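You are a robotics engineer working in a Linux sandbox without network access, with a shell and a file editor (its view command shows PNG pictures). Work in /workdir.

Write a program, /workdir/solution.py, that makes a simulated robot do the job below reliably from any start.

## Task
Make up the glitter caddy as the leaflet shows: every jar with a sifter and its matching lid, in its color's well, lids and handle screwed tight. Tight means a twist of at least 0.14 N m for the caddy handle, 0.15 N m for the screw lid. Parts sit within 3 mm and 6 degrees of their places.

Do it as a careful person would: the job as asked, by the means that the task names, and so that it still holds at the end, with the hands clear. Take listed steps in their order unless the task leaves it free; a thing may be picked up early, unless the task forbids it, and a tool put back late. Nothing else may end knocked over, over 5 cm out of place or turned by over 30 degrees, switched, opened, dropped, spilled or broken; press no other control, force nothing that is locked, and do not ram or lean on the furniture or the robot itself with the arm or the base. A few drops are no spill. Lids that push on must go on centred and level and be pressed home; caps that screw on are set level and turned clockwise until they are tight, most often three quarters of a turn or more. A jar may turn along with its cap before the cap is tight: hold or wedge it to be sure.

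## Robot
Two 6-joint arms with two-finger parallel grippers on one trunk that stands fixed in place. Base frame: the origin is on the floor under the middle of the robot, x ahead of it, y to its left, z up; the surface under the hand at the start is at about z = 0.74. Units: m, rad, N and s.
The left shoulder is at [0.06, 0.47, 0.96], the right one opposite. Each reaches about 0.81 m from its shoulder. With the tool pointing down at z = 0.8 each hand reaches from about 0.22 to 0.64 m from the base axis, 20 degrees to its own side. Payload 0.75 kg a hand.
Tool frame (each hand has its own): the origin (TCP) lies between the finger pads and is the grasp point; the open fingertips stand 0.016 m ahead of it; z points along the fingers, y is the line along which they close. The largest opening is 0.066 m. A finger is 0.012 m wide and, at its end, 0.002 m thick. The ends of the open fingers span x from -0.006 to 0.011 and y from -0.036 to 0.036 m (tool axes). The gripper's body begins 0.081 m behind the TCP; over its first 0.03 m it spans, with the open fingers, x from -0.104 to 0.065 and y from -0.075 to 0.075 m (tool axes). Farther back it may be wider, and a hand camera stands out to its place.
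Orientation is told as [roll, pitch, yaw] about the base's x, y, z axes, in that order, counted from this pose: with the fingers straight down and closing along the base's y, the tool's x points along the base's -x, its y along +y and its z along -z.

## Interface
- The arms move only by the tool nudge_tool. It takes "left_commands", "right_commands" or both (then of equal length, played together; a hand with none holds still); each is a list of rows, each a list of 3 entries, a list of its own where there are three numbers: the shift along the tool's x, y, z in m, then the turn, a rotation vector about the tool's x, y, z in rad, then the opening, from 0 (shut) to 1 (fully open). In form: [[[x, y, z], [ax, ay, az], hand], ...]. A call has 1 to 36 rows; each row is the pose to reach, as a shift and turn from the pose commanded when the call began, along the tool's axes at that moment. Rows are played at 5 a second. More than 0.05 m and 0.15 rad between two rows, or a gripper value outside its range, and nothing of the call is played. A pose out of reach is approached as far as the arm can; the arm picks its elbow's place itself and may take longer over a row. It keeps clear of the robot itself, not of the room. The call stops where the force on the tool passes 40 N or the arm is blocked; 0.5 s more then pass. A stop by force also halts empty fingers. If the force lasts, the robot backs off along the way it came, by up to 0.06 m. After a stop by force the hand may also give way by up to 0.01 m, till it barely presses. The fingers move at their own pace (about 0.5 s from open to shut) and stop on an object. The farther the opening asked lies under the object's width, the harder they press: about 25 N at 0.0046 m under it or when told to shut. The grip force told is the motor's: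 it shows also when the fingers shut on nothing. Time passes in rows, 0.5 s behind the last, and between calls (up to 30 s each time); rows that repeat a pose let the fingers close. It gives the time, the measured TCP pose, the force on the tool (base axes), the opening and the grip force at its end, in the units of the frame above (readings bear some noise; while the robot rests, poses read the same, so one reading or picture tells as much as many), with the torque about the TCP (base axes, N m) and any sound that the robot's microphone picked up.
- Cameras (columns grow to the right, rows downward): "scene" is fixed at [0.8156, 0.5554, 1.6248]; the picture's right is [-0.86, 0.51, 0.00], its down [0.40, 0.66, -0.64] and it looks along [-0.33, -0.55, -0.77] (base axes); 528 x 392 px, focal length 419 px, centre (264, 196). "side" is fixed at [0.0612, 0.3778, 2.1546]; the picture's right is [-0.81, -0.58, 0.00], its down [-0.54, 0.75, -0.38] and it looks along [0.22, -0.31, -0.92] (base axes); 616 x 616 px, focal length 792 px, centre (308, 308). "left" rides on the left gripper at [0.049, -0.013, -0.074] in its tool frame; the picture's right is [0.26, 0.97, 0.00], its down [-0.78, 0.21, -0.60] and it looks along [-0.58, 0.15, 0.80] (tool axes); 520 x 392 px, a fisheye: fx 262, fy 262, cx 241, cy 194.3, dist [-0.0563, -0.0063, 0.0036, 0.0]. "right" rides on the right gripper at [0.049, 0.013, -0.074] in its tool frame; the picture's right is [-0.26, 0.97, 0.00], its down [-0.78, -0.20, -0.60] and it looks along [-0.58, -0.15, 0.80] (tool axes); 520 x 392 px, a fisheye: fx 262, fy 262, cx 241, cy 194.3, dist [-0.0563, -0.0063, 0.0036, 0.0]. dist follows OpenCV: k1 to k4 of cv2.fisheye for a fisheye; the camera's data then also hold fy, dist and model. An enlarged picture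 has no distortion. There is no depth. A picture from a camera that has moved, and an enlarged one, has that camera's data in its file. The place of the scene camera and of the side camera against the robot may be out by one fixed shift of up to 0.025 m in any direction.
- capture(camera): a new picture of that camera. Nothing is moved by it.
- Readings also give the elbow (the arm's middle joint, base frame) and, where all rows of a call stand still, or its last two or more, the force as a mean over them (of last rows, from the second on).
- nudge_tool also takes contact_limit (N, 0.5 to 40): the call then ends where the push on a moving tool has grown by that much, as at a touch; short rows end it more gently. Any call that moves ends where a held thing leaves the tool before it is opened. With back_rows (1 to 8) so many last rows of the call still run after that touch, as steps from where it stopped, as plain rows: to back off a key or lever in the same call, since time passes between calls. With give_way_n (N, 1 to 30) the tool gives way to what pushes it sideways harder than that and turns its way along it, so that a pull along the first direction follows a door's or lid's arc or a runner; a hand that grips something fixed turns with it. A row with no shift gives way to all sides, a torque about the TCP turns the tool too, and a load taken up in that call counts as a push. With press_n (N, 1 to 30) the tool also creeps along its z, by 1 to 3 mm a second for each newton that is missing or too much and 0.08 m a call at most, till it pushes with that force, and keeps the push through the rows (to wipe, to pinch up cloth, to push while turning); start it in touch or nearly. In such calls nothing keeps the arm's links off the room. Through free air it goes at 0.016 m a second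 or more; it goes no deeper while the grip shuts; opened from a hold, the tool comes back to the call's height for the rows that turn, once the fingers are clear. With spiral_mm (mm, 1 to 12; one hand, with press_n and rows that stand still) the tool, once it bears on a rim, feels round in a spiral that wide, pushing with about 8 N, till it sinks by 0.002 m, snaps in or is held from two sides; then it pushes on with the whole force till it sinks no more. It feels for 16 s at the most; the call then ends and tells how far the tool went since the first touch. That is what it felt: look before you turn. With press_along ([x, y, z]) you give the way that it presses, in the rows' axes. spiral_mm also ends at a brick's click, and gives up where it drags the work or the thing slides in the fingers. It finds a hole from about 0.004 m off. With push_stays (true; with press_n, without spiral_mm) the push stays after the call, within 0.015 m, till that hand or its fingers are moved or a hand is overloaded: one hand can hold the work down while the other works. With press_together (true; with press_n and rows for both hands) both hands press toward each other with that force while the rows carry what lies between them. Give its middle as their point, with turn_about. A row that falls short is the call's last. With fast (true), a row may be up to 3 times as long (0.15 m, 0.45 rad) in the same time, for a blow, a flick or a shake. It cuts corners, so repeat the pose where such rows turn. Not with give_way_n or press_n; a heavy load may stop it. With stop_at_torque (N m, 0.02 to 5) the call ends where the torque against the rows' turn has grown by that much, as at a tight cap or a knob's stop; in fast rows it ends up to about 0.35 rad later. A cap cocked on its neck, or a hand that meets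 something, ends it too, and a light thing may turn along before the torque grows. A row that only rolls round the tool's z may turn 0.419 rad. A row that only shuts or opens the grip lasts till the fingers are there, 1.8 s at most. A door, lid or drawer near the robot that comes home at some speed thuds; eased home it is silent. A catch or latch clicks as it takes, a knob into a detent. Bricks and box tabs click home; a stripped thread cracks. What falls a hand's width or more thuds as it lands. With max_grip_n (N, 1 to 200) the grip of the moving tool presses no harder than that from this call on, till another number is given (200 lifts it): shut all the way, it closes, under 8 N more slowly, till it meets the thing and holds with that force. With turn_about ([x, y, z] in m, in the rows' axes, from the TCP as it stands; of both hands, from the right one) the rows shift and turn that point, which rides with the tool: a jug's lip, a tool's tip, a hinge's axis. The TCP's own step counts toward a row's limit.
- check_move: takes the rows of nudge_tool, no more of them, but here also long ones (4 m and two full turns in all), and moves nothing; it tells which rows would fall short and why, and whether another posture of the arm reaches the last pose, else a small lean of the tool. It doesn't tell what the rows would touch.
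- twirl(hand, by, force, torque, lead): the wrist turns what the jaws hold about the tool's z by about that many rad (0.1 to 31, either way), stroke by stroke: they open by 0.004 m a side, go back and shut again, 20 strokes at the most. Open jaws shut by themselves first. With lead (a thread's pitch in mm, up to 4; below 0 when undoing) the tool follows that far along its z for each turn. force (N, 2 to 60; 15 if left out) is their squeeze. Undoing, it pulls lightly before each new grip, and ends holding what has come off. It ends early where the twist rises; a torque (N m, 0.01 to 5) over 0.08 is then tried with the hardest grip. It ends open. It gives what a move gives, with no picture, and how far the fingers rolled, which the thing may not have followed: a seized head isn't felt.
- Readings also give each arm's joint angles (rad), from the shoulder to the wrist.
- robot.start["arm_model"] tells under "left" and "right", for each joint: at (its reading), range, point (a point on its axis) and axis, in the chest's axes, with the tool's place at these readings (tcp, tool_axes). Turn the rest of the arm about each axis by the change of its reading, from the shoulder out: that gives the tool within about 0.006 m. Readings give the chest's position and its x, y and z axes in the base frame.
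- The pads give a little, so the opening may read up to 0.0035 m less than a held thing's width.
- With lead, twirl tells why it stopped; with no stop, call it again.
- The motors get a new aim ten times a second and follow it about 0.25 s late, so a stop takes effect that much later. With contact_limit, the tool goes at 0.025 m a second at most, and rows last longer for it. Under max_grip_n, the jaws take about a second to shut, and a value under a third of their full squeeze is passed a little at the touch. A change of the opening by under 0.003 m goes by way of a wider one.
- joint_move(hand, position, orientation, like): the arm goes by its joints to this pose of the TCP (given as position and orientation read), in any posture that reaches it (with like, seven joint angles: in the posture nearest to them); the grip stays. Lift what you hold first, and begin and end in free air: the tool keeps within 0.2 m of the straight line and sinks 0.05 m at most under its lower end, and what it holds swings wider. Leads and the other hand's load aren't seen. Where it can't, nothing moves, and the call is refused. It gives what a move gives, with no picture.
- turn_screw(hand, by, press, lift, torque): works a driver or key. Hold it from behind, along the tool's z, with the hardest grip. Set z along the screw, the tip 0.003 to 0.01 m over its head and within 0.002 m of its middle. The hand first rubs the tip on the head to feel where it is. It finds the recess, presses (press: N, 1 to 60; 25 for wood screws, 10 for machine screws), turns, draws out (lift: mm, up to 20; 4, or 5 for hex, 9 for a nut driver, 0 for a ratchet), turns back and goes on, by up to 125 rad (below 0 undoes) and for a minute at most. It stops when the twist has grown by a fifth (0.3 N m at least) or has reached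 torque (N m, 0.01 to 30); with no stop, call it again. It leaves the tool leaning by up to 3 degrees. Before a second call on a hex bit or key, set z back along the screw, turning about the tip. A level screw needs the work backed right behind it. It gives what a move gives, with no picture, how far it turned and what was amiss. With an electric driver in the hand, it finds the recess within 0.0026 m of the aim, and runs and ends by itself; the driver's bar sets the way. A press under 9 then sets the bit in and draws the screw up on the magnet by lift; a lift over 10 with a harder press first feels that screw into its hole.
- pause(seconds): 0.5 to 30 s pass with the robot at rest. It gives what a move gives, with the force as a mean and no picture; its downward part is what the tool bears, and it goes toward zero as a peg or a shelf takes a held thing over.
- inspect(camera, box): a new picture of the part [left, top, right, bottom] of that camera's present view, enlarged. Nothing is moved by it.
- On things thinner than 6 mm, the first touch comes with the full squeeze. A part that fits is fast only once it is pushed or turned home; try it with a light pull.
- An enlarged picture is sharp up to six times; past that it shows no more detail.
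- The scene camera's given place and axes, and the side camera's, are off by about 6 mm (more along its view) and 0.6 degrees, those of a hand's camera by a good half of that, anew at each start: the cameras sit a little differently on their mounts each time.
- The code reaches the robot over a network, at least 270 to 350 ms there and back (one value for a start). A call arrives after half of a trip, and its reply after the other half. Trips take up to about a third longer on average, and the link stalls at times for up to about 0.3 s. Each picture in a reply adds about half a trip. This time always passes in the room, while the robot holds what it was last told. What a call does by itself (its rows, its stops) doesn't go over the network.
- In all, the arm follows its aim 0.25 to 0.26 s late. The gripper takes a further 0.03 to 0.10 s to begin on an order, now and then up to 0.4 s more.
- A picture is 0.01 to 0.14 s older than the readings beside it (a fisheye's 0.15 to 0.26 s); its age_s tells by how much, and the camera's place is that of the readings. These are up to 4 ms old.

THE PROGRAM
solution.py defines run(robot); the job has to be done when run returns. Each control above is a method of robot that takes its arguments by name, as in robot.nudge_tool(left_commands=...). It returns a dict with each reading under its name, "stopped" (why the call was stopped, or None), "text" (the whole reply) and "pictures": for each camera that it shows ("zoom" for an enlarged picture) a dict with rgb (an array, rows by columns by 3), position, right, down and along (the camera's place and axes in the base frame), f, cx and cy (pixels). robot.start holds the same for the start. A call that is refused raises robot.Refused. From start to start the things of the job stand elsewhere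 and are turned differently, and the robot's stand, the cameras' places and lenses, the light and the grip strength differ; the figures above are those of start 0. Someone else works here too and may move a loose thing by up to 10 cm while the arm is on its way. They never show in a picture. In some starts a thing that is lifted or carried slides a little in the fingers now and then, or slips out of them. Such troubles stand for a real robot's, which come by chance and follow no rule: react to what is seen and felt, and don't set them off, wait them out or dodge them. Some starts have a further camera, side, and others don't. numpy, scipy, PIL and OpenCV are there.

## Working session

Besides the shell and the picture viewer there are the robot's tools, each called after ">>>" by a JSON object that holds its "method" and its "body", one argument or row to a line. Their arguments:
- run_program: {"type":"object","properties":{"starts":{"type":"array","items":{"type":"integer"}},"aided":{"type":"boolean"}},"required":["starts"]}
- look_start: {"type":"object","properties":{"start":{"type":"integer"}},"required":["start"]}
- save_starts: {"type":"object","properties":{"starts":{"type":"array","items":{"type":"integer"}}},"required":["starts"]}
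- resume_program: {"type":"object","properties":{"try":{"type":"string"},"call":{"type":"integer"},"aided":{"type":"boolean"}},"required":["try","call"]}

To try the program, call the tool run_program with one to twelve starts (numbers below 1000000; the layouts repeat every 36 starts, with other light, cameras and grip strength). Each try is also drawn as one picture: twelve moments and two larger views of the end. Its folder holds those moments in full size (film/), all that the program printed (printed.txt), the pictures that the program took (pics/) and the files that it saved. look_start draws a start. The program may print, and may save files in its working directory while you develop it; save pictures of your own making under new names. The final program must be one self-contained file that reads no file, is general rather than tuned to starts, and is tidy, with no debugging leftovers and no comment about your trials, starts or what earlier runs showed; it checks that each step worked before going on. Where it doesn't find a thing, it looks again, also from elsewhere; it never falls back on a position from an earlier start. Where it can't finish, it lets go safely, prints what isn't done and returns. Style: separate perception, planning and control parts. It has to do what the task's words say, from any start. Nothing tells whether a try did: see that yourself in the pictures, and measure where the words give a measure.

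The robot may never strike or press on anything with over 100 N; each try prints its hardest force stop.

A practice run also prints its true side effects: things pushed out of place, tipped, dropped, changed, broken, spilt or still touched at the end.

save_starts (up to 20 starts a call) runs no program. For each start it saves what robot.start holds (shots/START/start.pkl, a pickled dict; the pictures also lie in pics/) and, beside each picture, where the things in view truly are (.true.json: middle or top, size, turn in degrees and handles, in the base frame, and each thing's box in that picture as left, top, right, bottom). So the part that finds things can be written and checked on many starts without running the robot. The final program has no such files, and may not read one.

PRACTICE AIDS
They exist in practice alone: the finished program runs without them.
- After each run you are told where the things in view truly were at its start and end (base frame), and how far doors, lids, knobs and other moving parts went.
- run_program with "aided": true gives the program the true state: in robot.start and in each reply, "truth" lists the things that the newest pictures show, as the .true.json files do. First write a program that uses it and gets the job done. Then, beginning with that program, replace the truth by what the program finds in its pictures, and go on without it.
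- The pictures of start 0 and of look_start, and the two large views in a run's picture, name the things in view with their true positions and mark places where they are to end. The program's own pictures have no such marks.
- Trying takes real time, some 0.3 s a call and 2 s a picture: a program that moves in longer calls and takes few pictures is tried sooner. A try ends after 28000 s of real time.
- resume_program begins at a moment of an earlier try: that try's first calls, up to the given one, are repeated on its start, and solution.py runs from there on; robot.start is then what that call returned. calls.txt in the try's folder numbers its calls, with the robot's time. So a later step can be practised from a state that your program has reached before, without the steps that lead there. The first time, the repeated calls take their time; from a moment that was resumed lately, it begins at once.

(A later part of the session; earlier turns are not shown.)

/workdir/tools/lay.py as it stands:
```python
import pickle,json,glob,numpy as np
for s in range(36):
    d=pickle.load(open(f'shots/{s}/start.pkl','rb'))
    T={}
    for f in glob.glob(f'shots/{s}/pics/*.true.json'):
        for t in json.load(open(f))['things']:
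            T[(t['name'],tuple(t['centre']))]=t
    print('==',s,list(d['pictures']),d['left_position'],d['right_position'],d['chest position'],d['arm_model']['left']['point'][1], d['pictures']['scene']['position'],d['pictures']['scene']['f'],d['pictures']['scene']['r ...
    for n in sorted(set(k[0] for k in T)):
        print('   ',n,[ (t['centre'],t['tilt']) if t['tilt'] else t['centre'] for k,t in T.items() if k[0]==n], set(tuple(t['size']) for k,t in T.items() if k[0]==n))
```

```bash
cd /workdir; python3 tools/lay.py | tail -n +121 | cut -c1-260; python3 - <<'E'
import json,glob,collections
c=collections.Counter()
keys=set()
for f in glob.glob('shots/*/pics/*.true.json'):
    j=json.load(open(f))
    keys|=set(j)
    for t in j['things']:
        c[t['name']]+=1; keys|=set(t)
print(c,keys)
E
```

```text
== 20 ['scene', 'right', 'left', 'side'] [0.2801, 0.0712, 1.0731] [0.3552, -0.218, 1.0439] [-0.0, -0.0, 0.9598] [0.06, 0.47, 0.0] [0.7338 0.5432 1.5364] 393.7 (392, 528, 3) 262.0 fisheye
    caddy base [[0.536, -0.05, 0.765]] {(0.194, 0.188, 0.034)}
    caddy handle [[0.393, -0.464, 0.804]] {(0.034, 0.034, 0.112)}
    screw lid [([0.33, -0.193, 0.758], 19), [0.525, -0.556, 0.751], [0.428, -0.191, 0.759], [0.716, -0.351, 0.751]] {(0.046, 0.046, 0.022)}
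    sealed glitter jar [[0.405, 0.338, 0.776], ([0.315, 0.241, 0.772], 13), [0.603, 0.336, 0.776], [0.423, 0.206, 0.776], [0.536, 0.169, 0.776]] {(0.044, 0.044, 0.056)}
    sifter [[0.341, 0.123, 0.756], ([0.33, -0.087, 0.754], 34), [0.515, -0.191, 0.756], [0.639, -0.204, 0.756], [0.503, -0.385, 0.756]] {(0.036, 0.036, 0.016)}
== 21 ['scene', 'right', 'left', 'side'] [0.3248, 0.1387, 0.9981] [0.3309, -0.1222, 1.0533] [0.0001, 0.0001, 0.96] [0.06, 0.47, 0.0] [ 0.7904 -0.5481  1.6007] 429.7 (392, 528, 3) 262.0 fisheye
    caddy base [[0.53, -0.026, 0.765]] {(0.194, 0.188, 0.034)}
    caddy handle [[0.405, -0.49, 0.796]] {(0.034, 0.034, 0.112)}
    screw lid [([0.319, -0.196, 0.756], 13), [0.533, -0.458, 0.759], [0.477, -0.252, 0.759], ([0.317, -0.09, 0.755], 12)] {(0.046, 0.046, 0.022)}
    sealed glitter jar [[0.472, 0.43, 0.768], [0.451, 0.303, 0.776], ([0.571, 0.394, 0.773], 19), [0.628, 0.25, 0.776], [0.504, 0.186, 0.776]] {(0.044, 0.044, 0.056)}
    sifter [[0.581, 0.134, 0.756], [0.316, 0.124, 0.748], [0.362, -0.371, 0.756], [0.453, -0.365, 0.756], [0.592, -0.227, 0.756]] {(0.036, 0.036, 0.016)}
== 22 ['scene', 'right', 'left', 'side'] [0.3352, 0.1105, 1.0286] [0.3996, -0.2017, 1.0037] [0.0, -0.0003, 0.9599] [0.06, 0.47, 0.0] [-0.739   1.42    2.1007] 538.5 (392, 528, 3) 262.0 fisheye
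    caddy base [[0.545, -0.018, 0.765]] {(0.194, 0.188, 0.034)}
    caddy handle [[0.545, -0.26, 0.804]] {(0.034, 0.034, 0.112)}
    screw lid [[0.471, -0.456, 0.759], [0.487, -0.376, 0.759], [0.577, -0.366, 0.759], ([0.324, -0.395, 0.756], 15)] {(0.046, 0.046, 0.022)}
    sealed glitter jar [([0.315, 0.231, 0.772], 13), [0.483, 0.333, 0.776], [0.429, 0.439, 0.768], [0.635, 0.267, 0.776], [0.504, 0.171, 0.776]] {(0.044, 0.044, 0.056)}
    sifter [[0.59, 0.355, 0.756], [0.387, 0.313, 0.756], [0.379, -0.111, 0.756], ([0.319, 0.021, 0.749], 4), [0.407, -0.384, 0.756]] {(0.036, 0.036, 0.016)}
== 23 ['scene', 'right', 'left', 'side'] [0.2862, 0.0357, 1.0588] [0.3815, -0.428, 1.0354] [-0.0001, -0.0001, 0.9601] [0.06, 0.47, 0.0] [0.7009 0.8544 1.6935] 524.7 (392, 528, 3) 262.0 fisheye
    caddy base [[0.536, -0.05, 0.765]] {(0.194, 0.188, 0.034)}
    caddy handle [([0.403, -0.541, 0.754], 85)] {(0.034, 0.034, 0.112)}
    screw lid [[0.51, -0.427, 0.759], [0.653, -0.338, 0.759], [0.417, -0.195, 0.759], ([0.319, -0.212, 0.756], 13)] {(0.046, 0.046, 0.022)}
    sealed glitter jar [[0.371, 0.231, 0.776], [0.523, 0.096, 0.776], [0.467, 0.201, 0.776], [0.601, 0.317, 0.776], ([0.314, 0.083, 0.772], 13)] {(0.044, 0.044, 0.056)}
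    sifter [[0.476, 0.292, 0.756], [0.595, -0.236, 0.756], [0.404, -0.022, 0.756], [0.503, -0.245, 0.756], [0.539, -0.536, 0.748]] {(0.036, 0.036, 0.016)}
== 24 ['scene', 'right', 'left', 'side'] [0.2765, 0.0834, 1.0721] [0.3071, -0.1758, 1.0826] [0.0, -0.0, 0.9599] [0.06, 0.47, 0.0] [0.2105 0.6862 1.3564] 476.3 (392, 528, 3) 262.0 fisheye
    caddy base [[0.536, -0.05, 0.765]] {(0.194, 0.188, 0.034)}
    caddy handle [[0.414, -0.273, 0.804]] {(0.034, 0.034, 0.112)}
    screw lid [[0.353, -0.123, 0.759], [0.558, -0.433, 0.759], [0.709, -0.326, 0.751], ([0.321, -0.226, 0.756], 13)] {(0.046, 0.046, 0.022)}
    sealed glitter jar [[0.389, 0.222, 0.776], [0.575, 0.343, 0.776], [0.502, 0.337, 0.776], ([0.689, 0.217, 0.772], 12), [0.471, 0.176, 0.776]] {(0.044, 0.044, 0.056)}
    sifter [([0.318, 0.094, 0.749], 4), [0.579, 0.241, 0.756], [0.415, 0.11, 0.756], [0.346, -0.381, 0.756], ([0.461, -0.485, 0.754], 35)] {(0.036, 0.036, 0.016)}
== 25 ['scene', 'right', 'left', 'side'] [0.3696, 0.6564, 0.9903] [0.3263, -0.261, 1.0783] [0.0, 0.0, 0.9599] [0.06, 0.47, 0.0] [0.5473 1.2971 1.5663] 538.5 (392, 528, 3) 262.0 fisheye
    caddy base [[0.536, 0.0, 0.765]] {(0.194, 0.188, 0.034)}
    caddy handle [[0.64, -0.425, 0.804]] {(0.034, 0.034, 0.112)}
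    screw lid [[0.483, -0.293, 0.759], [0.338, -0.169, 0.759], [0.609, -0.22, 0.759], [0.464, -0.417, 0.759]] {(0.046, 0.046, 0.022)}
    sealed glitter jar [[0.635, 0.266, 0.776], [0.372, 0.055, 0.776], [0.521, 0.217, 0.776], [0.475, 0.409, 0.776], [0.596, 0.144, 0.776]] {(0.044, 0.044, 0.056)}
    sifter [[0.621, 0.345, 0.756], [0.628, -0.129, 0.756], [0.312, -0.3, 0.748], [0.355, 0.249, 0.756], [0.511, -0.149, 0.756]] {(0.036, 0.036, 0.016)}
== 26 ['scene', 'right', 'left', 'side'] [0.3444, 0.0741, 0.9966] [0.3471, -0.233, 1.0872] [0.0001, 0.0002, 0.9599] [0.06, 0.47, 0.0] [ 0.8307 -0.5684  1.5949] 433.1 (392, 528, 3) 262.0 fisheye
    caddy base [[0.536, -0.05, 0.765]] {(0.194, 0.188, 0.034)}
    caddy handle [[0.633, -0.339, 0.804]] {(0.034, 0.034, 0.112)}
    screw lid [[0.605, -0.275, 0.759], ([0.327, -0.323, 0.757], 17), [0.48, -0.226, 0.759], [0.357, -0.256, 0.759]] {(0.046, 0.046, 0.022)}
    sealed glitter jar [[0.483, 0.362, 0.776], [0.47, 0.138, 0.776], [0.578, 0.362, 0.776], ([0.32, 0.25, 0.773], 17), [0.427, 0.25, 0.776]] {(0.044, 0.044, 0.056)}
    sifter [[0.379, 0.319, 0.756], [0.524, 0.208, 0.756], [0.36, -0.007, 0.756], [0.539, 0.11, 0.756], [0.587, -0.464, 0.756]] {(0.036, 0.036, 0.016)}
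== 27 ['scene', 'right', 'left', 'side'] [0.2813, 0.0635, 1.0573] [0.4051, -0.2219, 1.0055] [-0.0001, -0.0002, 0.9601] [0.06, 0.47, 0.0] [0.6815 0.6882 1.4853] 399.6 (392, 528, 3) 262.0 fisheye
    caddy base [[0.481, -0.06, 0.765]] {(0.194, 0.188, 0.034)}
    caddy handle [[0.298, -0.361, 0.804]] {(0.034, 0.034, 0.112)}
    screw lid [([0.421, -0.443, 0.756], 14), [0.489, -0.276, 0.759], [0.652, -0.294, 0.751], [0.295, -0.149, 0.759]] {(0.046, 0.046, 0.022)}
    sealed glitter jar [[0.291, 0.34, 0.776], ([0.27, 0.167, 0.773], 17), [0.358, 0.233, 0.776], ([0.418, 0.449, 0.772], 14), [0.562, 0.098, 0.776]] {(0.044, 0.044, 0.056)}
    sifter [[0.487, 0.301, 0.756], [0.436, 0.224, 0.756], [0.572, -0.214, 0.756], [0.293, 0.099, 0.756], [0.328, -0.228, 0.756]] {(0.036, 0.036, 0.016)}
== 28 ['scene', 'right', 'left', 'side'] [0.3361, 0.104, 0.9848] [0.4183, -0.2701, 1.0226] [0.0001, -0.0001, 0.96] [0.06, 0.47, 0.0] [0.7128 0.3754 1.6841] 422.5 (392, 528, 3) 262.0 fisheye
    caddy base [[0.486, -0.05, 0.765]] {(0.194, 0.188, 0.034)}
    caddy handle [[0.554, -0.529, 0.796]] {(0.034, 0.034, 0.112)}
    screw lid [[0.287, -0.393, 0.759], [0.602, -0.337, 0.759], [0.399, -0.461, 0.759], [0.547, -0.447, 0.759]] {(0.046, 0.046, 0.022)}
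    sealed glitter jar [[0.515, 0.244, 0.776], [0.389, 0.108, 0.776], [0.376, 0.282, 0.776], [0.336, 0.031, 0.776], [0.307, 0.259, 0.776]] {(0.044, 0.044, 0.056)}
    sifter [[0.379, 0.371, 0.756], ([0.278, 0.335, 0.753], 27), [0.586, -0.184, 0.756], [0.383, -0.324, 0.756], ([0.278, -0.235, 0.753], 27)] {(0.036, 0.036, 0.016)}
== 29 ['scene', 'right', 'left', 'side'] [0.2774, 0.0805, 1.0791] [0.3559, -0.2662, 1.0737] [-0.0001, -0.0002, 0.9601] [0.06, 0.47, 0.0] [0.1416 0.6607 1.521 ] 410.3 (392, 528, 3) 262.0 fisheye
    caddy base [[0.518, 0.008, 0.765]] {(0.194, 0.188, 0.034)}
    caddy handle [[0.388, -0.231, 0.804]] {(0.034, 0.034, 0.112)}
    screw lid [[0.461, -0.333, 0.759], [0.302, -0.205, 0.759], [0.385, -0.387, 0.759], [0.571, -0.141, 0.759]] {(0.046, 0.046, 0.022)}
    sealed glitter jar [[0.407, 0.279, 0.776], [0.315, 0.249, 0.776], [0.352, 0.163, 0.776], [0.443, 0.195, 0.776], [0.419, 0.419, 0.776]] {(0.044, 0.044, 0.056)}
    sifter [[0.291, 0.338, 0.756], ([0.279, 0.049, 0.753], 29), [0.525, 0.154, 0.756], ([0.275, 0.122, 0.752], 22), [0.309, -0.347, 0.756]] {(0.036, 0.036, 0.016)}
== 30 ['scene', 'right', 'left', 'side'] [0.3432, 0.076, 0.9638] [0.3932, -0.2271, 1.0186] [-0.0002, -0.0001, 0.9599] [0.06, 0.47, 0.0] [-0.0737  0.6168  1.8745] 538.5 (392, 528, 3) 262.0 fisheye
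    caddy base [[0.513, -0.064, 0.765]] {(0.194, 0.188, 0.034)}
    caddy handle [[0.409, -0.199, 0.804]] {(0.034, 0.034, 0.112)}
    screw lid [[0.491, -0.332, 0.759], [0.505, -0.447, 0.759], [0.366, -0.458, 0.759], [0.515, -0.245, 0.759]] {(0.046, 0.046, 0.022)}
    sealed glitter jar [[0.632, 0.261, 0.776], [0.407, 0.363, 0.776], ([0.315, 0.345, 0.772], 14), [0.558, 0.199, 0.776], [0.488, 0.213, 0.776]] {(0.044, 0.044, 0.056)}
    sifter [[0.426, 0.277, 0.756], [0.494, 0.113, 0.756], [0.314, -0.009, 0.748], [0.336, -0.21, 0.756], ([0.323, -0.142, 0.752], 20)] {(0.036, 0.036, 0.016)}
== 31 ['scene', 'right', 'left', 'side'] [0.3475, 0.0538, 0.9625] [0.3741, -0.2354, 1.0014] [-0.0, 0.0001, 0.9599] [0.06, 0.47, 0.0] [-0.2712  0.8722  2.2093] 538.5 (392, 528, 3) 262.0 fisheye
    caddy base [[0.486, -0.05, 0.765]] {(0.194, 0.188, 0.034)}
    caddy handle [[0.612, -0.409, 0.804]] {(0.034, 0.034, 0.112)}
    screw lid [[0.705, -0.32, 0.751], ([0.417, -0.489, 0.757], 16), [0.334, -0.175, 0.759], [0.329, -0.063, 0.759]] {(0.046, 0.046, 0.022)}
    sealed glitter jar [[0.575, 0.299, 0.776], [0.4, 0.163, 0.776], [0.468, 0.276, 0.776], ([0.453, 0.404, 0.772], 12), [0.384, 0.305, 0.776]] {(0.044, 0.044, 0.056)}
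    sifter [([0.275, 0.147, 0.752], 22), [0.571, 0.147, 0.756], [0.324, -0.241, 0.756], [0.379, -0.327, 0.756], [0.323, -0.462, 0.756]] {(0.036, 0.036, 0.016)}
== 32 ['scene', 'right', 'left', 'side'] [0.3509, 0.0268, 0.9841] [0.358, -0.329, 1.0936] [-0.0001, 0.0001, 0.96] [0.06, 0.47, 0.0] [0.6793 0.691  1.4174] 420.3 (392, 528, 3) 262.0 fisheye
    caddy base [[0.536, -0.05, 0.765]] {(0.194, 0.188, 0.034)}
    caddy handle [[0.648, -0.386, 0.804]] {(0.034, 0.034, 0.112)}
    screw lid [[0.458, -0.379, 0.759], [0.579, -0.474, 0.759], [0.514, -0.292, 0.759], ([0.685, -0.312, 0.755], 11)] {(0.046, 0.046, 0.022)}
    sealed glitter jar [[0.552, 0.241, 0.776], [0.368, 0.27, 0.776], [0.35, 0.127, 0.776], ([0.311, -0.064, 0.772], 12), [0.523, 0.341, 0.776]] {(0.044, 0.044, 0.056)}
    sifter [[0.39, 0.36, 0.756], ([0.324, 0.012, 0.752], 21), [0.477, 0.203, 0.756], [0.403, -0.464, 0.756], ([0.325, -0.416, 0.752], 23)] {(0.036, 0.036, 0.016)}
== 33 ['scene', 'right', 'left', 'side'] [0.3492, 0.0395, 0.9616] [0.3234, -0.2646, 1.0794] [0.0, 0.0, 0.96] [0.06, 0.47, 0.0] [0.3146 0.7915 1.453 ] 384.4 (392, 528, 3) 262.0 fisheye
    caddy base [[0.486, 0.0, 0.765]] {(0.194, 0.188, 0.034)}
    caddy handle [([0.647, -0.363, 0.794], 37)] {(0.034, 0.034, 0.112)}
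    screw lid [([0.347, -0.435, 0.758], 19), [0.585, -0.267, 0.759], [0.327, -0.221, 0.759], [0.536, -0.412, 0.759]] {(0.046, 0.046, 0.022)}
    sealed glitter jar [[0.524, 0.409, 0.776], [0.467, 0.484, 0.768], ([0.326, 0.444, 0.773], 18), [0.473, 0.211, 0.776], ([0.27, 0.278, 0.773], 17)] {(0.044, 0.044, 0.056)}
    sifter [[0.465, 0.129, 0.756], [0.449, -0.147, 0.756], [0.3, -0.298, 0.756], ([0.278, -0.085, 0.753], 26), [0.589, -0.157, 0.756]] {(0.036, 0.036, 0.016)}
== 34 ['scene', 'right', 'left', 'side'] [0.3279, 0.1314, 1.0266] [0.3296, -0.1253, 1.0419] [0.0001, 0.0, 0.9601] [0.06, 0.47, 0.0] [0.2655 0.7717 1.425 ] 413.3 (392, 528, 3) 262.0 fisheye
    caddy base [[0.495, 0.034, 0.765]] {(0.194, 0.188, 0.034)}
    caddy handle [[0.546, -0.469, 0.796]] {(0.034, 0.034, 0.112)}
    screw lid [[0.333, -0.192, 0.759], [0.47, -0.358, 0.759], [0.586, -0.254, 0.759], [0.45, -0.157, 0.759]] {(0.046, 0.046, 0.022)}
    sealed glitter jar [[0.513, 0.429, 0.776], [0.341, 0.139, 0.776], [0.503, 0.312, 0.776], [0.299, 0.017, 0.776], [0.314, 0.3, 0.776]] {(0.044, 0.044, 0.056)}
    sifter [[0.505, 0.206, 0.756], [0.394, 0.202, 0.756], [0.308, -0.319, 0.756], [0.539, -0.332, 0.756], [0.604, -0.402, 0.756]] {(0.036, 0.036, 0.016)}
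== 35 ['scene', 'right', 'left', 'side'] [0.3451, 0.0711, 1.0184] [0.3561, -0.2966, 1.0008] [-0.0, -0.0001, 0.9602] [0.06, 0.47, 0.0] [0.7011 0.6175 1.4504] 409.0 (392, 528, 3) 262.0 fisheye
    caddy base [[0.536, -0.05, 0.765]] {(0.194, 0.188, 0.034)}
    caddy handle [[0.513, -0.382, 0.804]] {(0.034, 0.034, 0.112)}
    screw lid [[0.376, -0.205, 0.759], ([0.329, -0.329, 0.758], 19), [0.588, -0.261, 0.759], ([0.321, -0.057, 0.756], 14)] {(0.046, 0.046, 0.022)}
    sealed glitter jar [[0.604, 0.289, 0.776], [0.467, 0.118, 0.776], [0.487, 0.192, 0.776], [0.388, 0.219, 0.776], [0.468, 0.296, 0.776]] {(0.044, 0.044, 0.056)}
    sifter [[0.359, 0.333, 0.756], [0.386, 0.07, 0.756], [0.544, 0.103, 0.756], [0.426, -0.296, 0.756], ([0.432, -0.492, 0.752], 20)] {(0.036, 0.036, 0.016)}
Counter({'sifter': 720, 'sealed glitter jar': 720, 'screw lid': 576, 'caddy base': 144, 'caddy handle': 144}) {'tilt', 'box', 'centre', 'things', 'time_s', 'foot_top_z', 'size', 'yaw', 'name'}
```

```bash
cd /workdir; cat > tools/mont.py <<'E'
import sys,cv2,numpy as np
def mont(files,out,cols,scale=1.0,label=True):
    ims=[cv2.imread(f) if isinstance(f,str) else f for f in files]
    ims=[cv2.resize(i,None,fx=scale,fy=scale,interpolation=cv2.INTER_AREA if scale<1 else cv2.INTER_CUBIC) for i in ims]
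    h=max(i.shape[0] for i in ims);w=max(i.shape[1] for i in ims)
    rows=(len(ims)+cols-1)//cols
    M=np.zeros((rows*h,cols*w,3),np.uint8)
    for k,i in enumerate(ims):
        i=i.copy()
        if label and isinstance(files[k],str): cv2.putText(i,files[k][-34:],(2,12),0,0.4,(0,255,255),1)
        M[k//cols*h:k//cols*h+i.shape[0],k%cols*w:k%cols*w+i.shape[1]]=i
    cv2.imwrite(out,M)
if __name__=='__main__':
    mont(sys.argv[4:],sys.argv[1],int(sys.argv[2]),float(sys.argv[3]))
E
python3 tools/mont.py view/a.png 3 1 shots/{1,2,3,4,5,6}/pics/000_side.png
```

```text
(no output)
```

View /workdir/view/a.png

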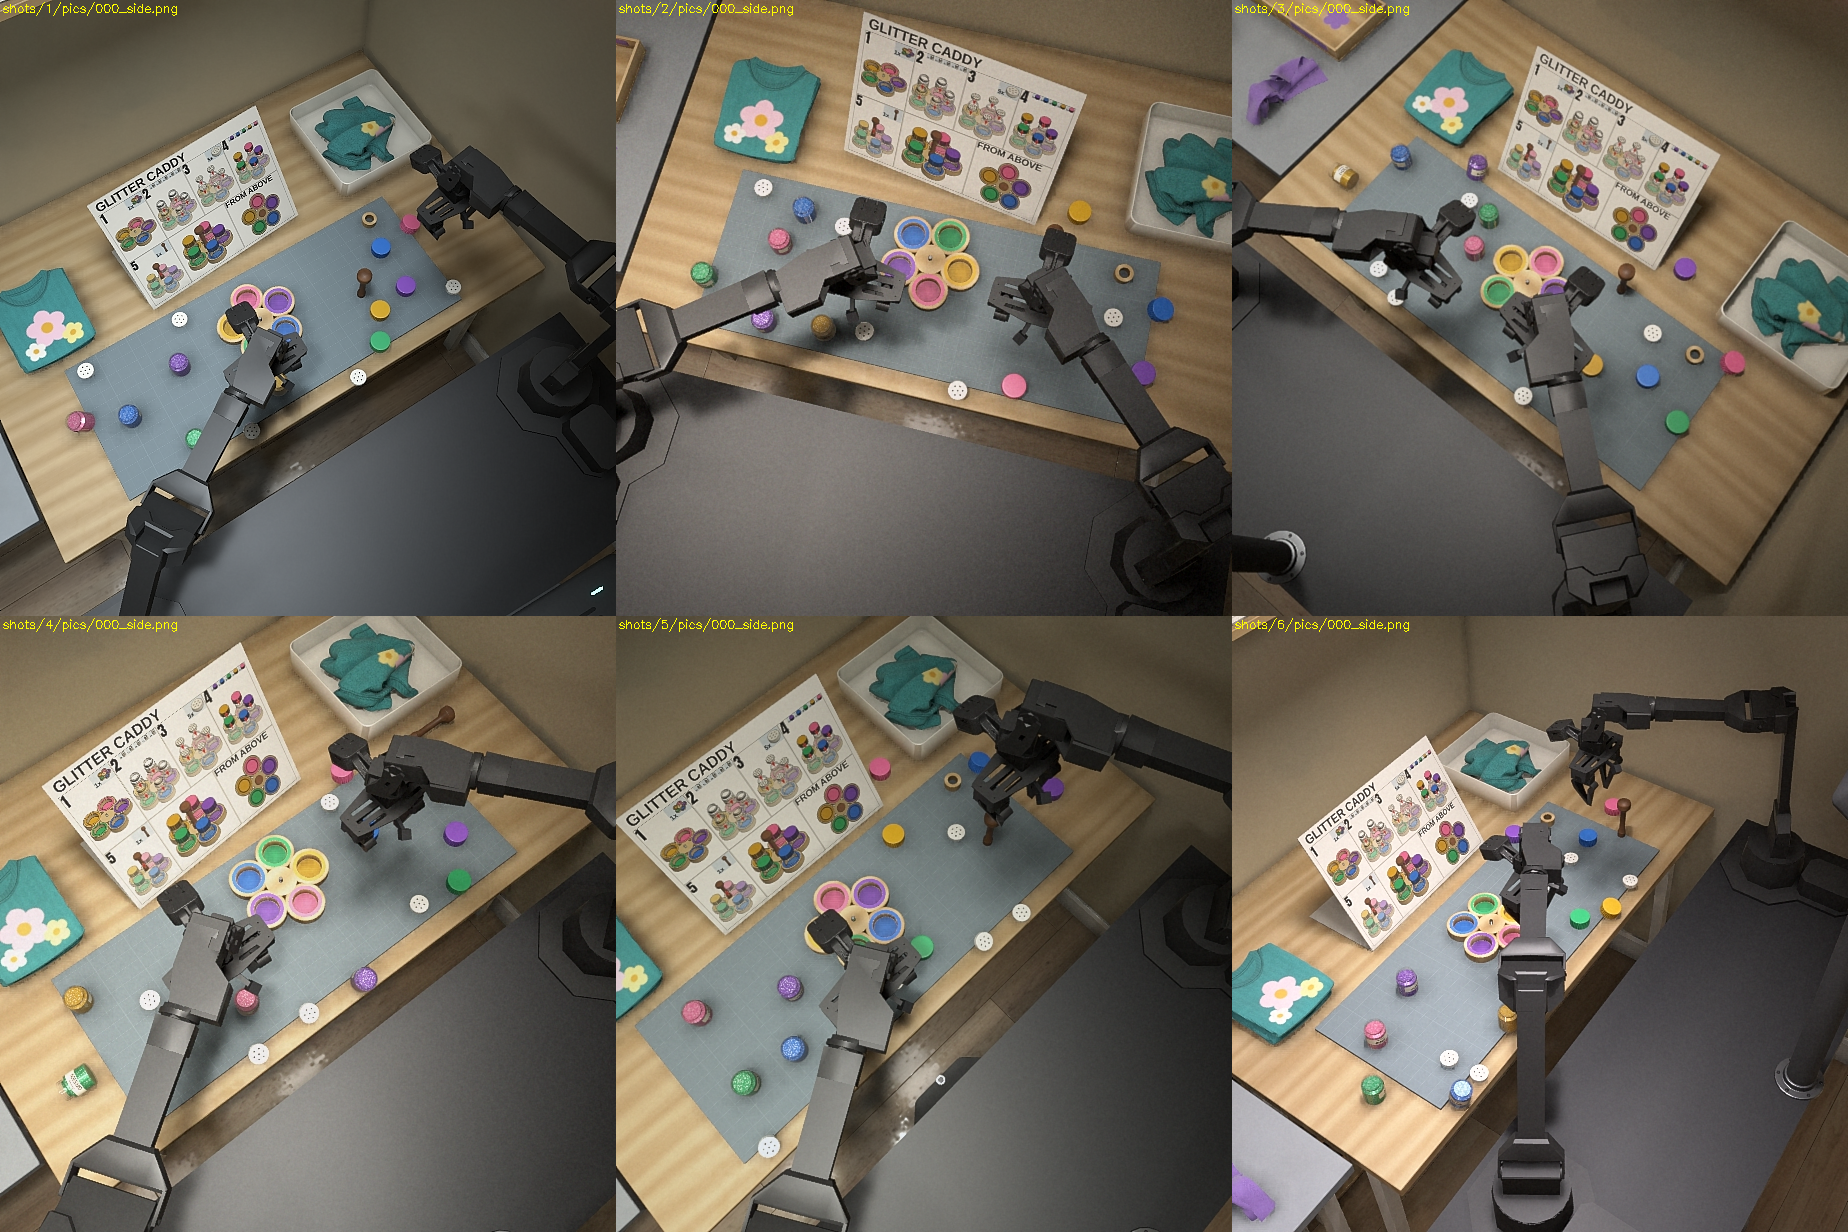

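```bash
cd /workdir; cat > solution.py <<'E'
import numpy as np, time
def proj(c,p):
    d=np.array(p)-c['position']
    z=d@c['along']
    return np.array([c['cx']+c['f']*(d@c['right'])/z,c['cy']+c['f']*(d@c['down'])/z])
def run(robot):
    print(dir(robot))
    r=robot.inspect(camera='side',box=[220,0,480,230])
    print(r.keys(), r['text'])
    z=r['pictures']['zoom']; print({k:(v if k!='rgb' else v.shape) for k,v in z.items()})
    r=robot.inspect(camera='side',box=[230,20,360,120])
    r=robot.inspect(camera='side',box=[340,60,470,170])
    r=robot.inspect(camera='side',box=[220,85,350,195])
    r=robot.inspect(camera='side',box=[262,210,366,314])
    z=r['pictures']['zoom']; print({k:(v if k!='rgb' else v.shape) for k,v in z.items()})
    r=robot.inspect(camera='side',box=[120,160,222,262])
    r=robot.inspect(camera='side',box=[470,250,572,352])
    c=robot.start['pictures']['scene']
    for p in ([0.502,0.011,0.765],[0.475,0.305,0.776],[0.585,-0.206,0.8]):
        u,v=proj(c,p)
        r=robot.inspect(camera='scene',box=[int(u-44),int(v-44),int(u+44),int(v+44)])
        z=r['pictures']['zoom']; print({k:(v if k!='rgb' else v.shape) for k,v in z.items()})
    r=robot.capture(camera='left')
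    print(r.keys(), r['text'])
    r=robot.inspect(camera='left',box=[150,100,330,280])
    z=r['pictures']['zoom']; print({k:(v if k!='rgb' else v.shape) for k,v in z.items()})
    r=robot.nudge_tool(left_commands=[[[0,0,0.01],[0,0,0],0.5]])
    print(r.keys(), r['text'], r.get('truth'))
E
```

```text
(no output)
```

>>> {"method": "run_program", "body": {
  "starts": [2],
  "aided": true
}}

```text
start 2: the program ran to its end; ended at 8 s after 13 calls; force stops 0; side effects: none; picture: runs/003_start2/film.png
truly, at the start (base frame, m): caddy base middle [0.502, 0.011, 0.765], turned 100.0 degrees; sifter middle [0.58, 0.373, 0.756], turned 78.0 degrees; sealed glitter jar middle [0.475, 0.305, 0.776], turned -1.0 degrees; sifter middle [0.538, 0.194, 0.756], turned 125.0 degrees; sealed glitter jar middle [0.328, 0.178, 0.776], turned -64.0 degrees; sifter middle [0.341, 0.101, 0.756], turned 8.0 degrees; sealed glitter jar middle [0.375, 0.429, 0.776], turned -102.0 degrees; sifter middle [0.275, -0.097, 0.752], turned -19.0 degrees; sealed glitter jar middle [0.549, 0.277, 0.776], turned 96.0 degrees; sifter middle [0.478, -0.355, 0.756], turned -11.0 degrees; sealed glitter jar middle [0.316, 0.291, 0.776], turned -147.0 degrees; caddy handle middle [0.585, -0.206, 0.804], turned -2.0 degrees; screw lid middle [0.304, -0.197, 0.759], turned -91.0 degrees; screw lid middle [0.678, -0.254, 0.751], turned 163.0 degrees; screw lid middle [0.457, -0.251, 0.759], turned 124.0 degrees; screw lid middle [0.516, -0.442, 0.756], turned -22.0 degrees
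truly, at the end (base frame, m): caddy base middle [0.502, 0.011, 0.765], turned 100.0 degrees; sifter middle [0.58, 0.373, 0.756], turned 78.0 degrees; sealed glitter jar middle [0.475, 0.305, 0.776], turned -1.0 degrees; sifter middle [0.538, 0.194, 0.756], turned 125.0 degrees; sealed glitter jar middle [0.328, 0.178, 0.776], turned -64.0 degrees; sifter middle [0.341, 0.101, 0.756], turned 8.0 degrees; sealed glitter jar middle [0.375, 0.429, 0.776], turned -102.0 degrees; sifter middle [0.275, -0.097, 0.752], turned -19.0 degrees; sealed glitter jar middle [0.549, 0.277, 0.776], turned 96.0 degrees; sifter middle [0.478, -0.355, 0.756], turned -11.0 degrees; sealed glitter jar middle [0.316, 0.291, 0.776], turned -147.0 degrees; caddy handle middle [0.585, -0.206, 0.804], turned -2.0 degrees; screw lid middle [0.304, -0.197, 0.759], turned -91.0 degrees; screw lid middle [0.678, -0.254, 0.751], turned 163.0 degrees; screw lid middle [0.457, -0.251, 0.759], turned 124.0 degrees; screw lid middle [0.516, -0.442, 0.756], turned -22.0 degrees
elbow: [0.154, -0.385, 1.238]
left joints allow a turn about the tool's z of: [3.84, -2.094]
chest position: [0.0, 0.0001, 0.96]
chest axes: [[1.0, 0.0, 0.0], [0.0, 1.0, 0.0], [0.0, 0.0, 1.0]] [{'name': 'caddy base', 'centre': [0.502, 0.011, 0.765], 'size': [0.194, 0.188, 0.034], 'yaw': 100.0, 'tilt': 0, 'foot_top_z': [0.748, 0.782]}, {'name': 'sifter', 'centre': [0.58, 0.373, 0.756], 'size': [0.036, 0.036, 0.016], 'yaw': 78.0, 'tilt': 0, 'foot_top_z': [0.748, 0.763]}, {'name': 'sealed glitter jar', 'centre': [0.475, 0.305, 0.776], 'size': [0.044, 0.044, 0.056], 'yaw': -1.0, 'tilt': 0, 'foot_top_z': [0.748, 0.804]}, {'name': 'sifter', 'centre': [0.538, 0.194, 0.756], 'size': [0.036, 0.036, 0.016], 'yaw': 125.0, 'tilt': 0, 'foot_top_z':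 [0.748, 0.763]}, {'name': 'sealed glitter jar', 'centre': [0.328, 0.178, 0.776], 'size': [0.044, 0.044, 0.056], 'yaw': -64.0, 'tilt': 0, 'foot_top_z': [0.748, 0.804]}, {'name': 'sifter', 'centre': [0.341, 0.101, 0.756], 'size': [0.036, 0.036, 0.016], 'yaw': 8.0, 'tilt': 0, 'foot_top_z': [0.748, 0.763]}, {'name': 'sealed glitter jar', 'centre': [0.375, 0.429, 0.776], 'size': [0.044, 0.044, 0.056], 'yaw': -102.0, 'tilt': 0, 'foot_top_z': [0.748, 0.804]}, {'name': 'sifter', 'centre': [0.275, -0.097, 0.752], 'size': [0.036, 0.036, 0.016], 'yaw': -19.0, 'tilt': 22, 'foot_top_z': [0.737, 0.768]}, {'name': 'sealed glitter jar', 'centre': [0.549, 0.277, 0.776], 'size': [0.044, 0.044, 0.056], 'yaw': 96.0, 'tilt': 0, 'foot_top_z': [0.748, 0.804]}, {'name': 'sifter', 'centre': [0.478, -0.355, 0.756], 'size': [0.036, 0.036, 0.016], 'yaw': -11.0, 'tilt': 0, 'foot_top_z': [0.748, 0.763]}, {'name': 'sealed glitter jar', 'centre': [0.316, 0.291, 0.776], 'size': [0.044, 0.044, 0.056], 'yaw': -147.0, 'tilt': 0, 'foot_top_z': [0.748, 0.804]}, {'name': 'caddy handle', 'centre': [0.585, -0.206, 0.804], 'size': [0.034, 0.034, 0.112], 'yaw': -2.0, 'tilt': 0, 'foot_top_z': [0.748, 0.86]}, {'name': 'screw lid', 'centre': [0.304, -0.197, 0.759], 'size': [0.046, 0.046, 0.022], 'yaw': -91.0, 'tilt': 0, 'foot_top_z': [0.748, 0.77]}, {'name': 'screw lid', 'centre': [0.678, -0.254, 0.751], 'size': [0.046, 0.046, 0.022], 'yaw': 163.0, 'tilt': 0, 'foot_top_z': [0.74, 0.762]}, {'name': 'screw lid', 'centre': [0.457, -0.251, 0.759], 'size': [0.046, 0.046, 0.022], 'yaw': 124.0, 'tilt': 0, 'foot_top_z': [0.748, 0.77]}, {'name': 'screw lid', 'centre': [0.516, -0.442, 0.756], 'size': [0.046, 0.046, 0.022], 'yaw': -22.0, 'tilt': 15, 'foot_top_z': [0.738, 0.775]}]
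```

```bash
cd /workdir; ls -R runs | head -70; cut -c1-900 runs/003_start2/printed.txt | head -90; cat runs/003_start2/calls.txt
```

```text
runs:
003_start2

runs/003_start2:
calls.txt
film
film.png
pics
printed.txt
solution.py

runs/003_start2/film:
00_0s.png
01_0s.png
02_0s.png
03_5s.png
04_5s.png
05_5s.png
06_5s.png
07_5s.png
08_5s.png
09_8s.png
10_8s.png
11_8s.png

runs/003_start2/pics:
000_left.json
000_left.png
000_right.json
000_right.png
000_scene.json
000_scene.png
000_side.json
000_side.png
001_zoom.json
001_zoom.png
002_zoom.json
002_zoom.png
003_zoom.json
003_zoom.png
004_zoom.json
004_zoom.png
005_zoom.json
005_zoom.png
006_zoom.json
006_zoom.png
007_zoom.json
007_zoom.png
008_zoom.json
008_zoom.png
009_zoom.json
009_zoom.png
010_zoom.json
010_zoom.png
011_left.json
011_left.png
013_zoom.json
013_zoom.png
['Refused', '__class__', '__delattr__', '__dict__', '__dir__', '__doc__', '__eq__', '__firstlineno__', '__format__', '__ge__', '__getattr__', '__getattribute__', '__getstate__', '__gt__', '__hash__', '__init__', '__init_subclass__', '__le__', '__lt__', '__module__', '__ne__', '__new__', '__reduce__', '__reduce_ex__', '__repr__', '__setattr__', '__sizeof__', '__static_attributes__', '__str__', '__subclasshook__', '__weakref__', '_answer', '_n', 'start']
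dict_keys(['stopped', 'text', '2.37 times; it has an f, cx and cy of its own', 'truth', 'pictures']) 2.37 times; it has an f, cx and cy of its own
{'position': array([ 0.0451, -0.1009,  2.1681]), 'right': array([ 0.2309, -0.973 ,  0.    ]), 'down': array([-0.9399, -0.223 , -0.2587]), 'along': array([ 0.2517,  0.0597, -0.966 ]), 'f': 1807.5, 'cx': 208.5, 'cy': 729.7, 'age_s': 0.034, 'rgb': (616, 616, 3)}
{'position': array([ 0.0451, -0.1009,  2.1681]), 'right': array([ 0.2309, -0.973 ,  0.    ]), 'down': array([-0.9399, -0.223 , -0.2587]), 'along': array([ 0.2517,  0.0597, -0.966 ]), 'f': 4518.8, 'cx': 272.5, 'cy': 580.5, 'age_s': 0.047, 'rgb': (616, 616, 3)}
{'position': array([0.3176, 0.7353, 1.495 ]), 'right': array([-0.9928, -0.1198,  0.    ]), 'down': array([-0.0885,  0.7333, -0.6741]), 'along': array([ 0.0808, -0.6692, -0.7386]), 'f': 1972.2, 'cx': 451.1, 'cy': 302.9, 'age_s': 0.039, 'rgb': (392, 528, 3)}
{'position': array([0.3176, 0.7353, 1.495 ]), 'right': array([-0.9928, -0.1198,  0.    ]), 'down': array([-0.0885,  0.7333, -0.6741]), 'along': array([ 0.0808, -0.6692, -0.7386]), 'f': 1972.2, 'cx': 513.5, 'cy': -169.3, 'age_s': 0.019, 'rgb': (392, 528, 3)}
{'position': array([0.3176, 0.7353, 1.495 ]), 'right': array([-0.9928, -0.1198,  0.    ]), 'down': array([-0.0885,  0.7333, -0.6741]), 'along': array([ 0.0808, -0.6692, -0.7386]), 'f': 1972.2, 'cx': 526.8, 'cy': 614.7, 'age_s': 0.042, 'rgb': (392, 528, 3)}
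dict_keys(['stopped', 'text', 'taken', 'truth', 'pictures']) taken
{'position': array([0.2912, 0.0807, 1.1083]), 'right': array([-0.2518,  0.9677,  0.0143]), 'down': array([0.7822, 0.1948, 0.5918]), 'along': array([ 0.5699,  0.1601, -0.8059]), 'f': 681.2, 'cx': 263.1, 'cy': 273.6, 'age_s': 0.235, 'rgb': (520, 520, 3)}
dict_keys(['stopped', 'text', 'time_s', 'left_position', 'left_orientation', 'left_wrist_force', 'left_ft_torque', 'left_finger_gap', 'left_finger_force', 'left_joint angles', 'left_elbow', 'right_position', 'right_orientation', 'right_wrist_force', 'right_ft_torque', 'right_finger_gap', 'right_finger_force', 'right_joint angles', 'right_elbow', "left joints allow a turn about the tool's z of", 'chest position', 'chest axes', 'truth', 'pictures']) time_s: 7.4
left_position: [0.3403, 0.0937, 1.0247]
left_orientation: [0.014, 0.011, -0.004]
left_wrist_force: [3.3, -4.4, 2.8]
left_ft_torque: [0.19, 0.05, 0.05]
left_finger_gap: 0.0328
left_finger_force: 0.0
left_joint angles: [0.93, 0.405, 0.0, 1.126, 0.0, 1.63, 0.925]
left_elbow: [0.1631, 0.3309, 1.212]
right_position: [0.3725, -0.1877, 0.9963]
right_orientation: [-0.012, 0.011, 0.005]
right_wrist_force: [-0.1, -0.9, 0.2]
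right_ft_torque: [-0.03, 0.07, -0.02]
right_finger_gap: 0.066
right_finger_force: 0.0
right_joint angles: [0.735, 0.234, 0.0, 1.478, -0.002, 1.447, 0.73]
right_elbow: [0.154, -0.385, 1.238]
left joints allow a turn about the tool's z of: [3.84, -2.094]
chest position: [0.0, 0.0001, 0.96]
chest axes: [[1.0, 0.0, 0.0], [0.0, 1.0, 0.0], [0.0, 0.0, 1.0]] [{'name': 'caddy base', 'centre': [0.502, 0.011, 0.765], 'size': [0.194, 0.188, 0.034], 'yaw': 100.0, 'tilt': 0, 'foot_top_z': [0.748, 0.782]}, {'name': 'sifter', 'centre': [0.58, 0.373, 0.756], 'size': [0.036, 0.036, 0.016], 'yaw': 78.0, 'tilt': 0, 'foot_top_z': [0.748, 0.763]}, {'name': 'sealed glitter jar', 'centre': [0.475, 0.305, 0.776], 'size': [0.044, 0.044, 0.056], 'yaw': -1.0, 'tilt': 0, 'foot_top_z': [0.748, 0.804]}, {'name': 'sifter', 'centre': [0.538, 0.194, 0.756], 'size': [0.036, 0.036, 0.016], 'yaw': 125.0, 'tilt': 0, 'foot_top_z': [0.748, 0.763]}, {'name': 'sealed glitter jar', 'centre': [0.328, 0.178, 0.776], 'size': [0.044, 0.044, 0.056], 'yaw': -64.0, 'tilt': 0, 'foot_top_z': [0.748, 0.804]}, {'name': 'sifter', 'centre': [0.341, 0.101, 0.756], 'size': [0.036, 0.036, 0.016], 'yaw': 8.0, 'tilt': 0, 'foot_top
1 0.2 s inspect
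2 0.7 s inspect
3 1.3 s inspect
4 1.8 s inspect
5 2.3 s inspect
6 2.8 s inspect
7 3.2 s inspect
8 3.7 s inspect
9 4.2 s inspect
10 4.7 s inspect
11 5.2 s capture
12 5.7 s inspect
13 7.4 s nudge_tool
```

View /workdir/runs/003_start2/film.png

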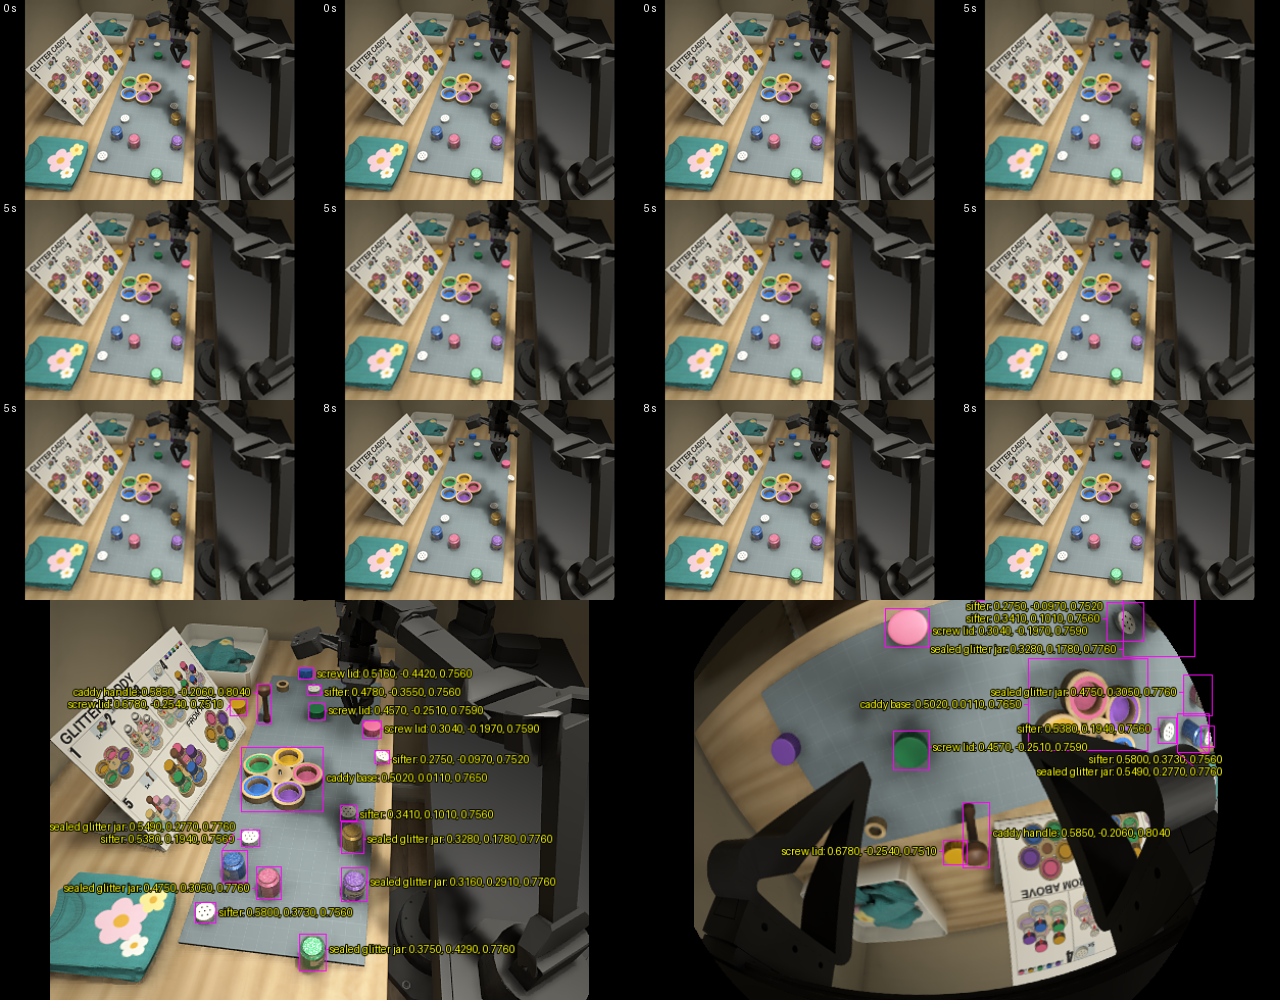

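```bash
cd /workdir; python3 tools/mont.py view/a.png 3 1 runs/003_start2/pics/00{1,2,3,4,5,6}_zoom.png;  python3 tools/mont.py view/b.png 3 1 runs/003_start2/pics/0{07,08,09,10,13}_zoom.png runs/003_start2/pics/011_left.png
```

```text
(no output)
```

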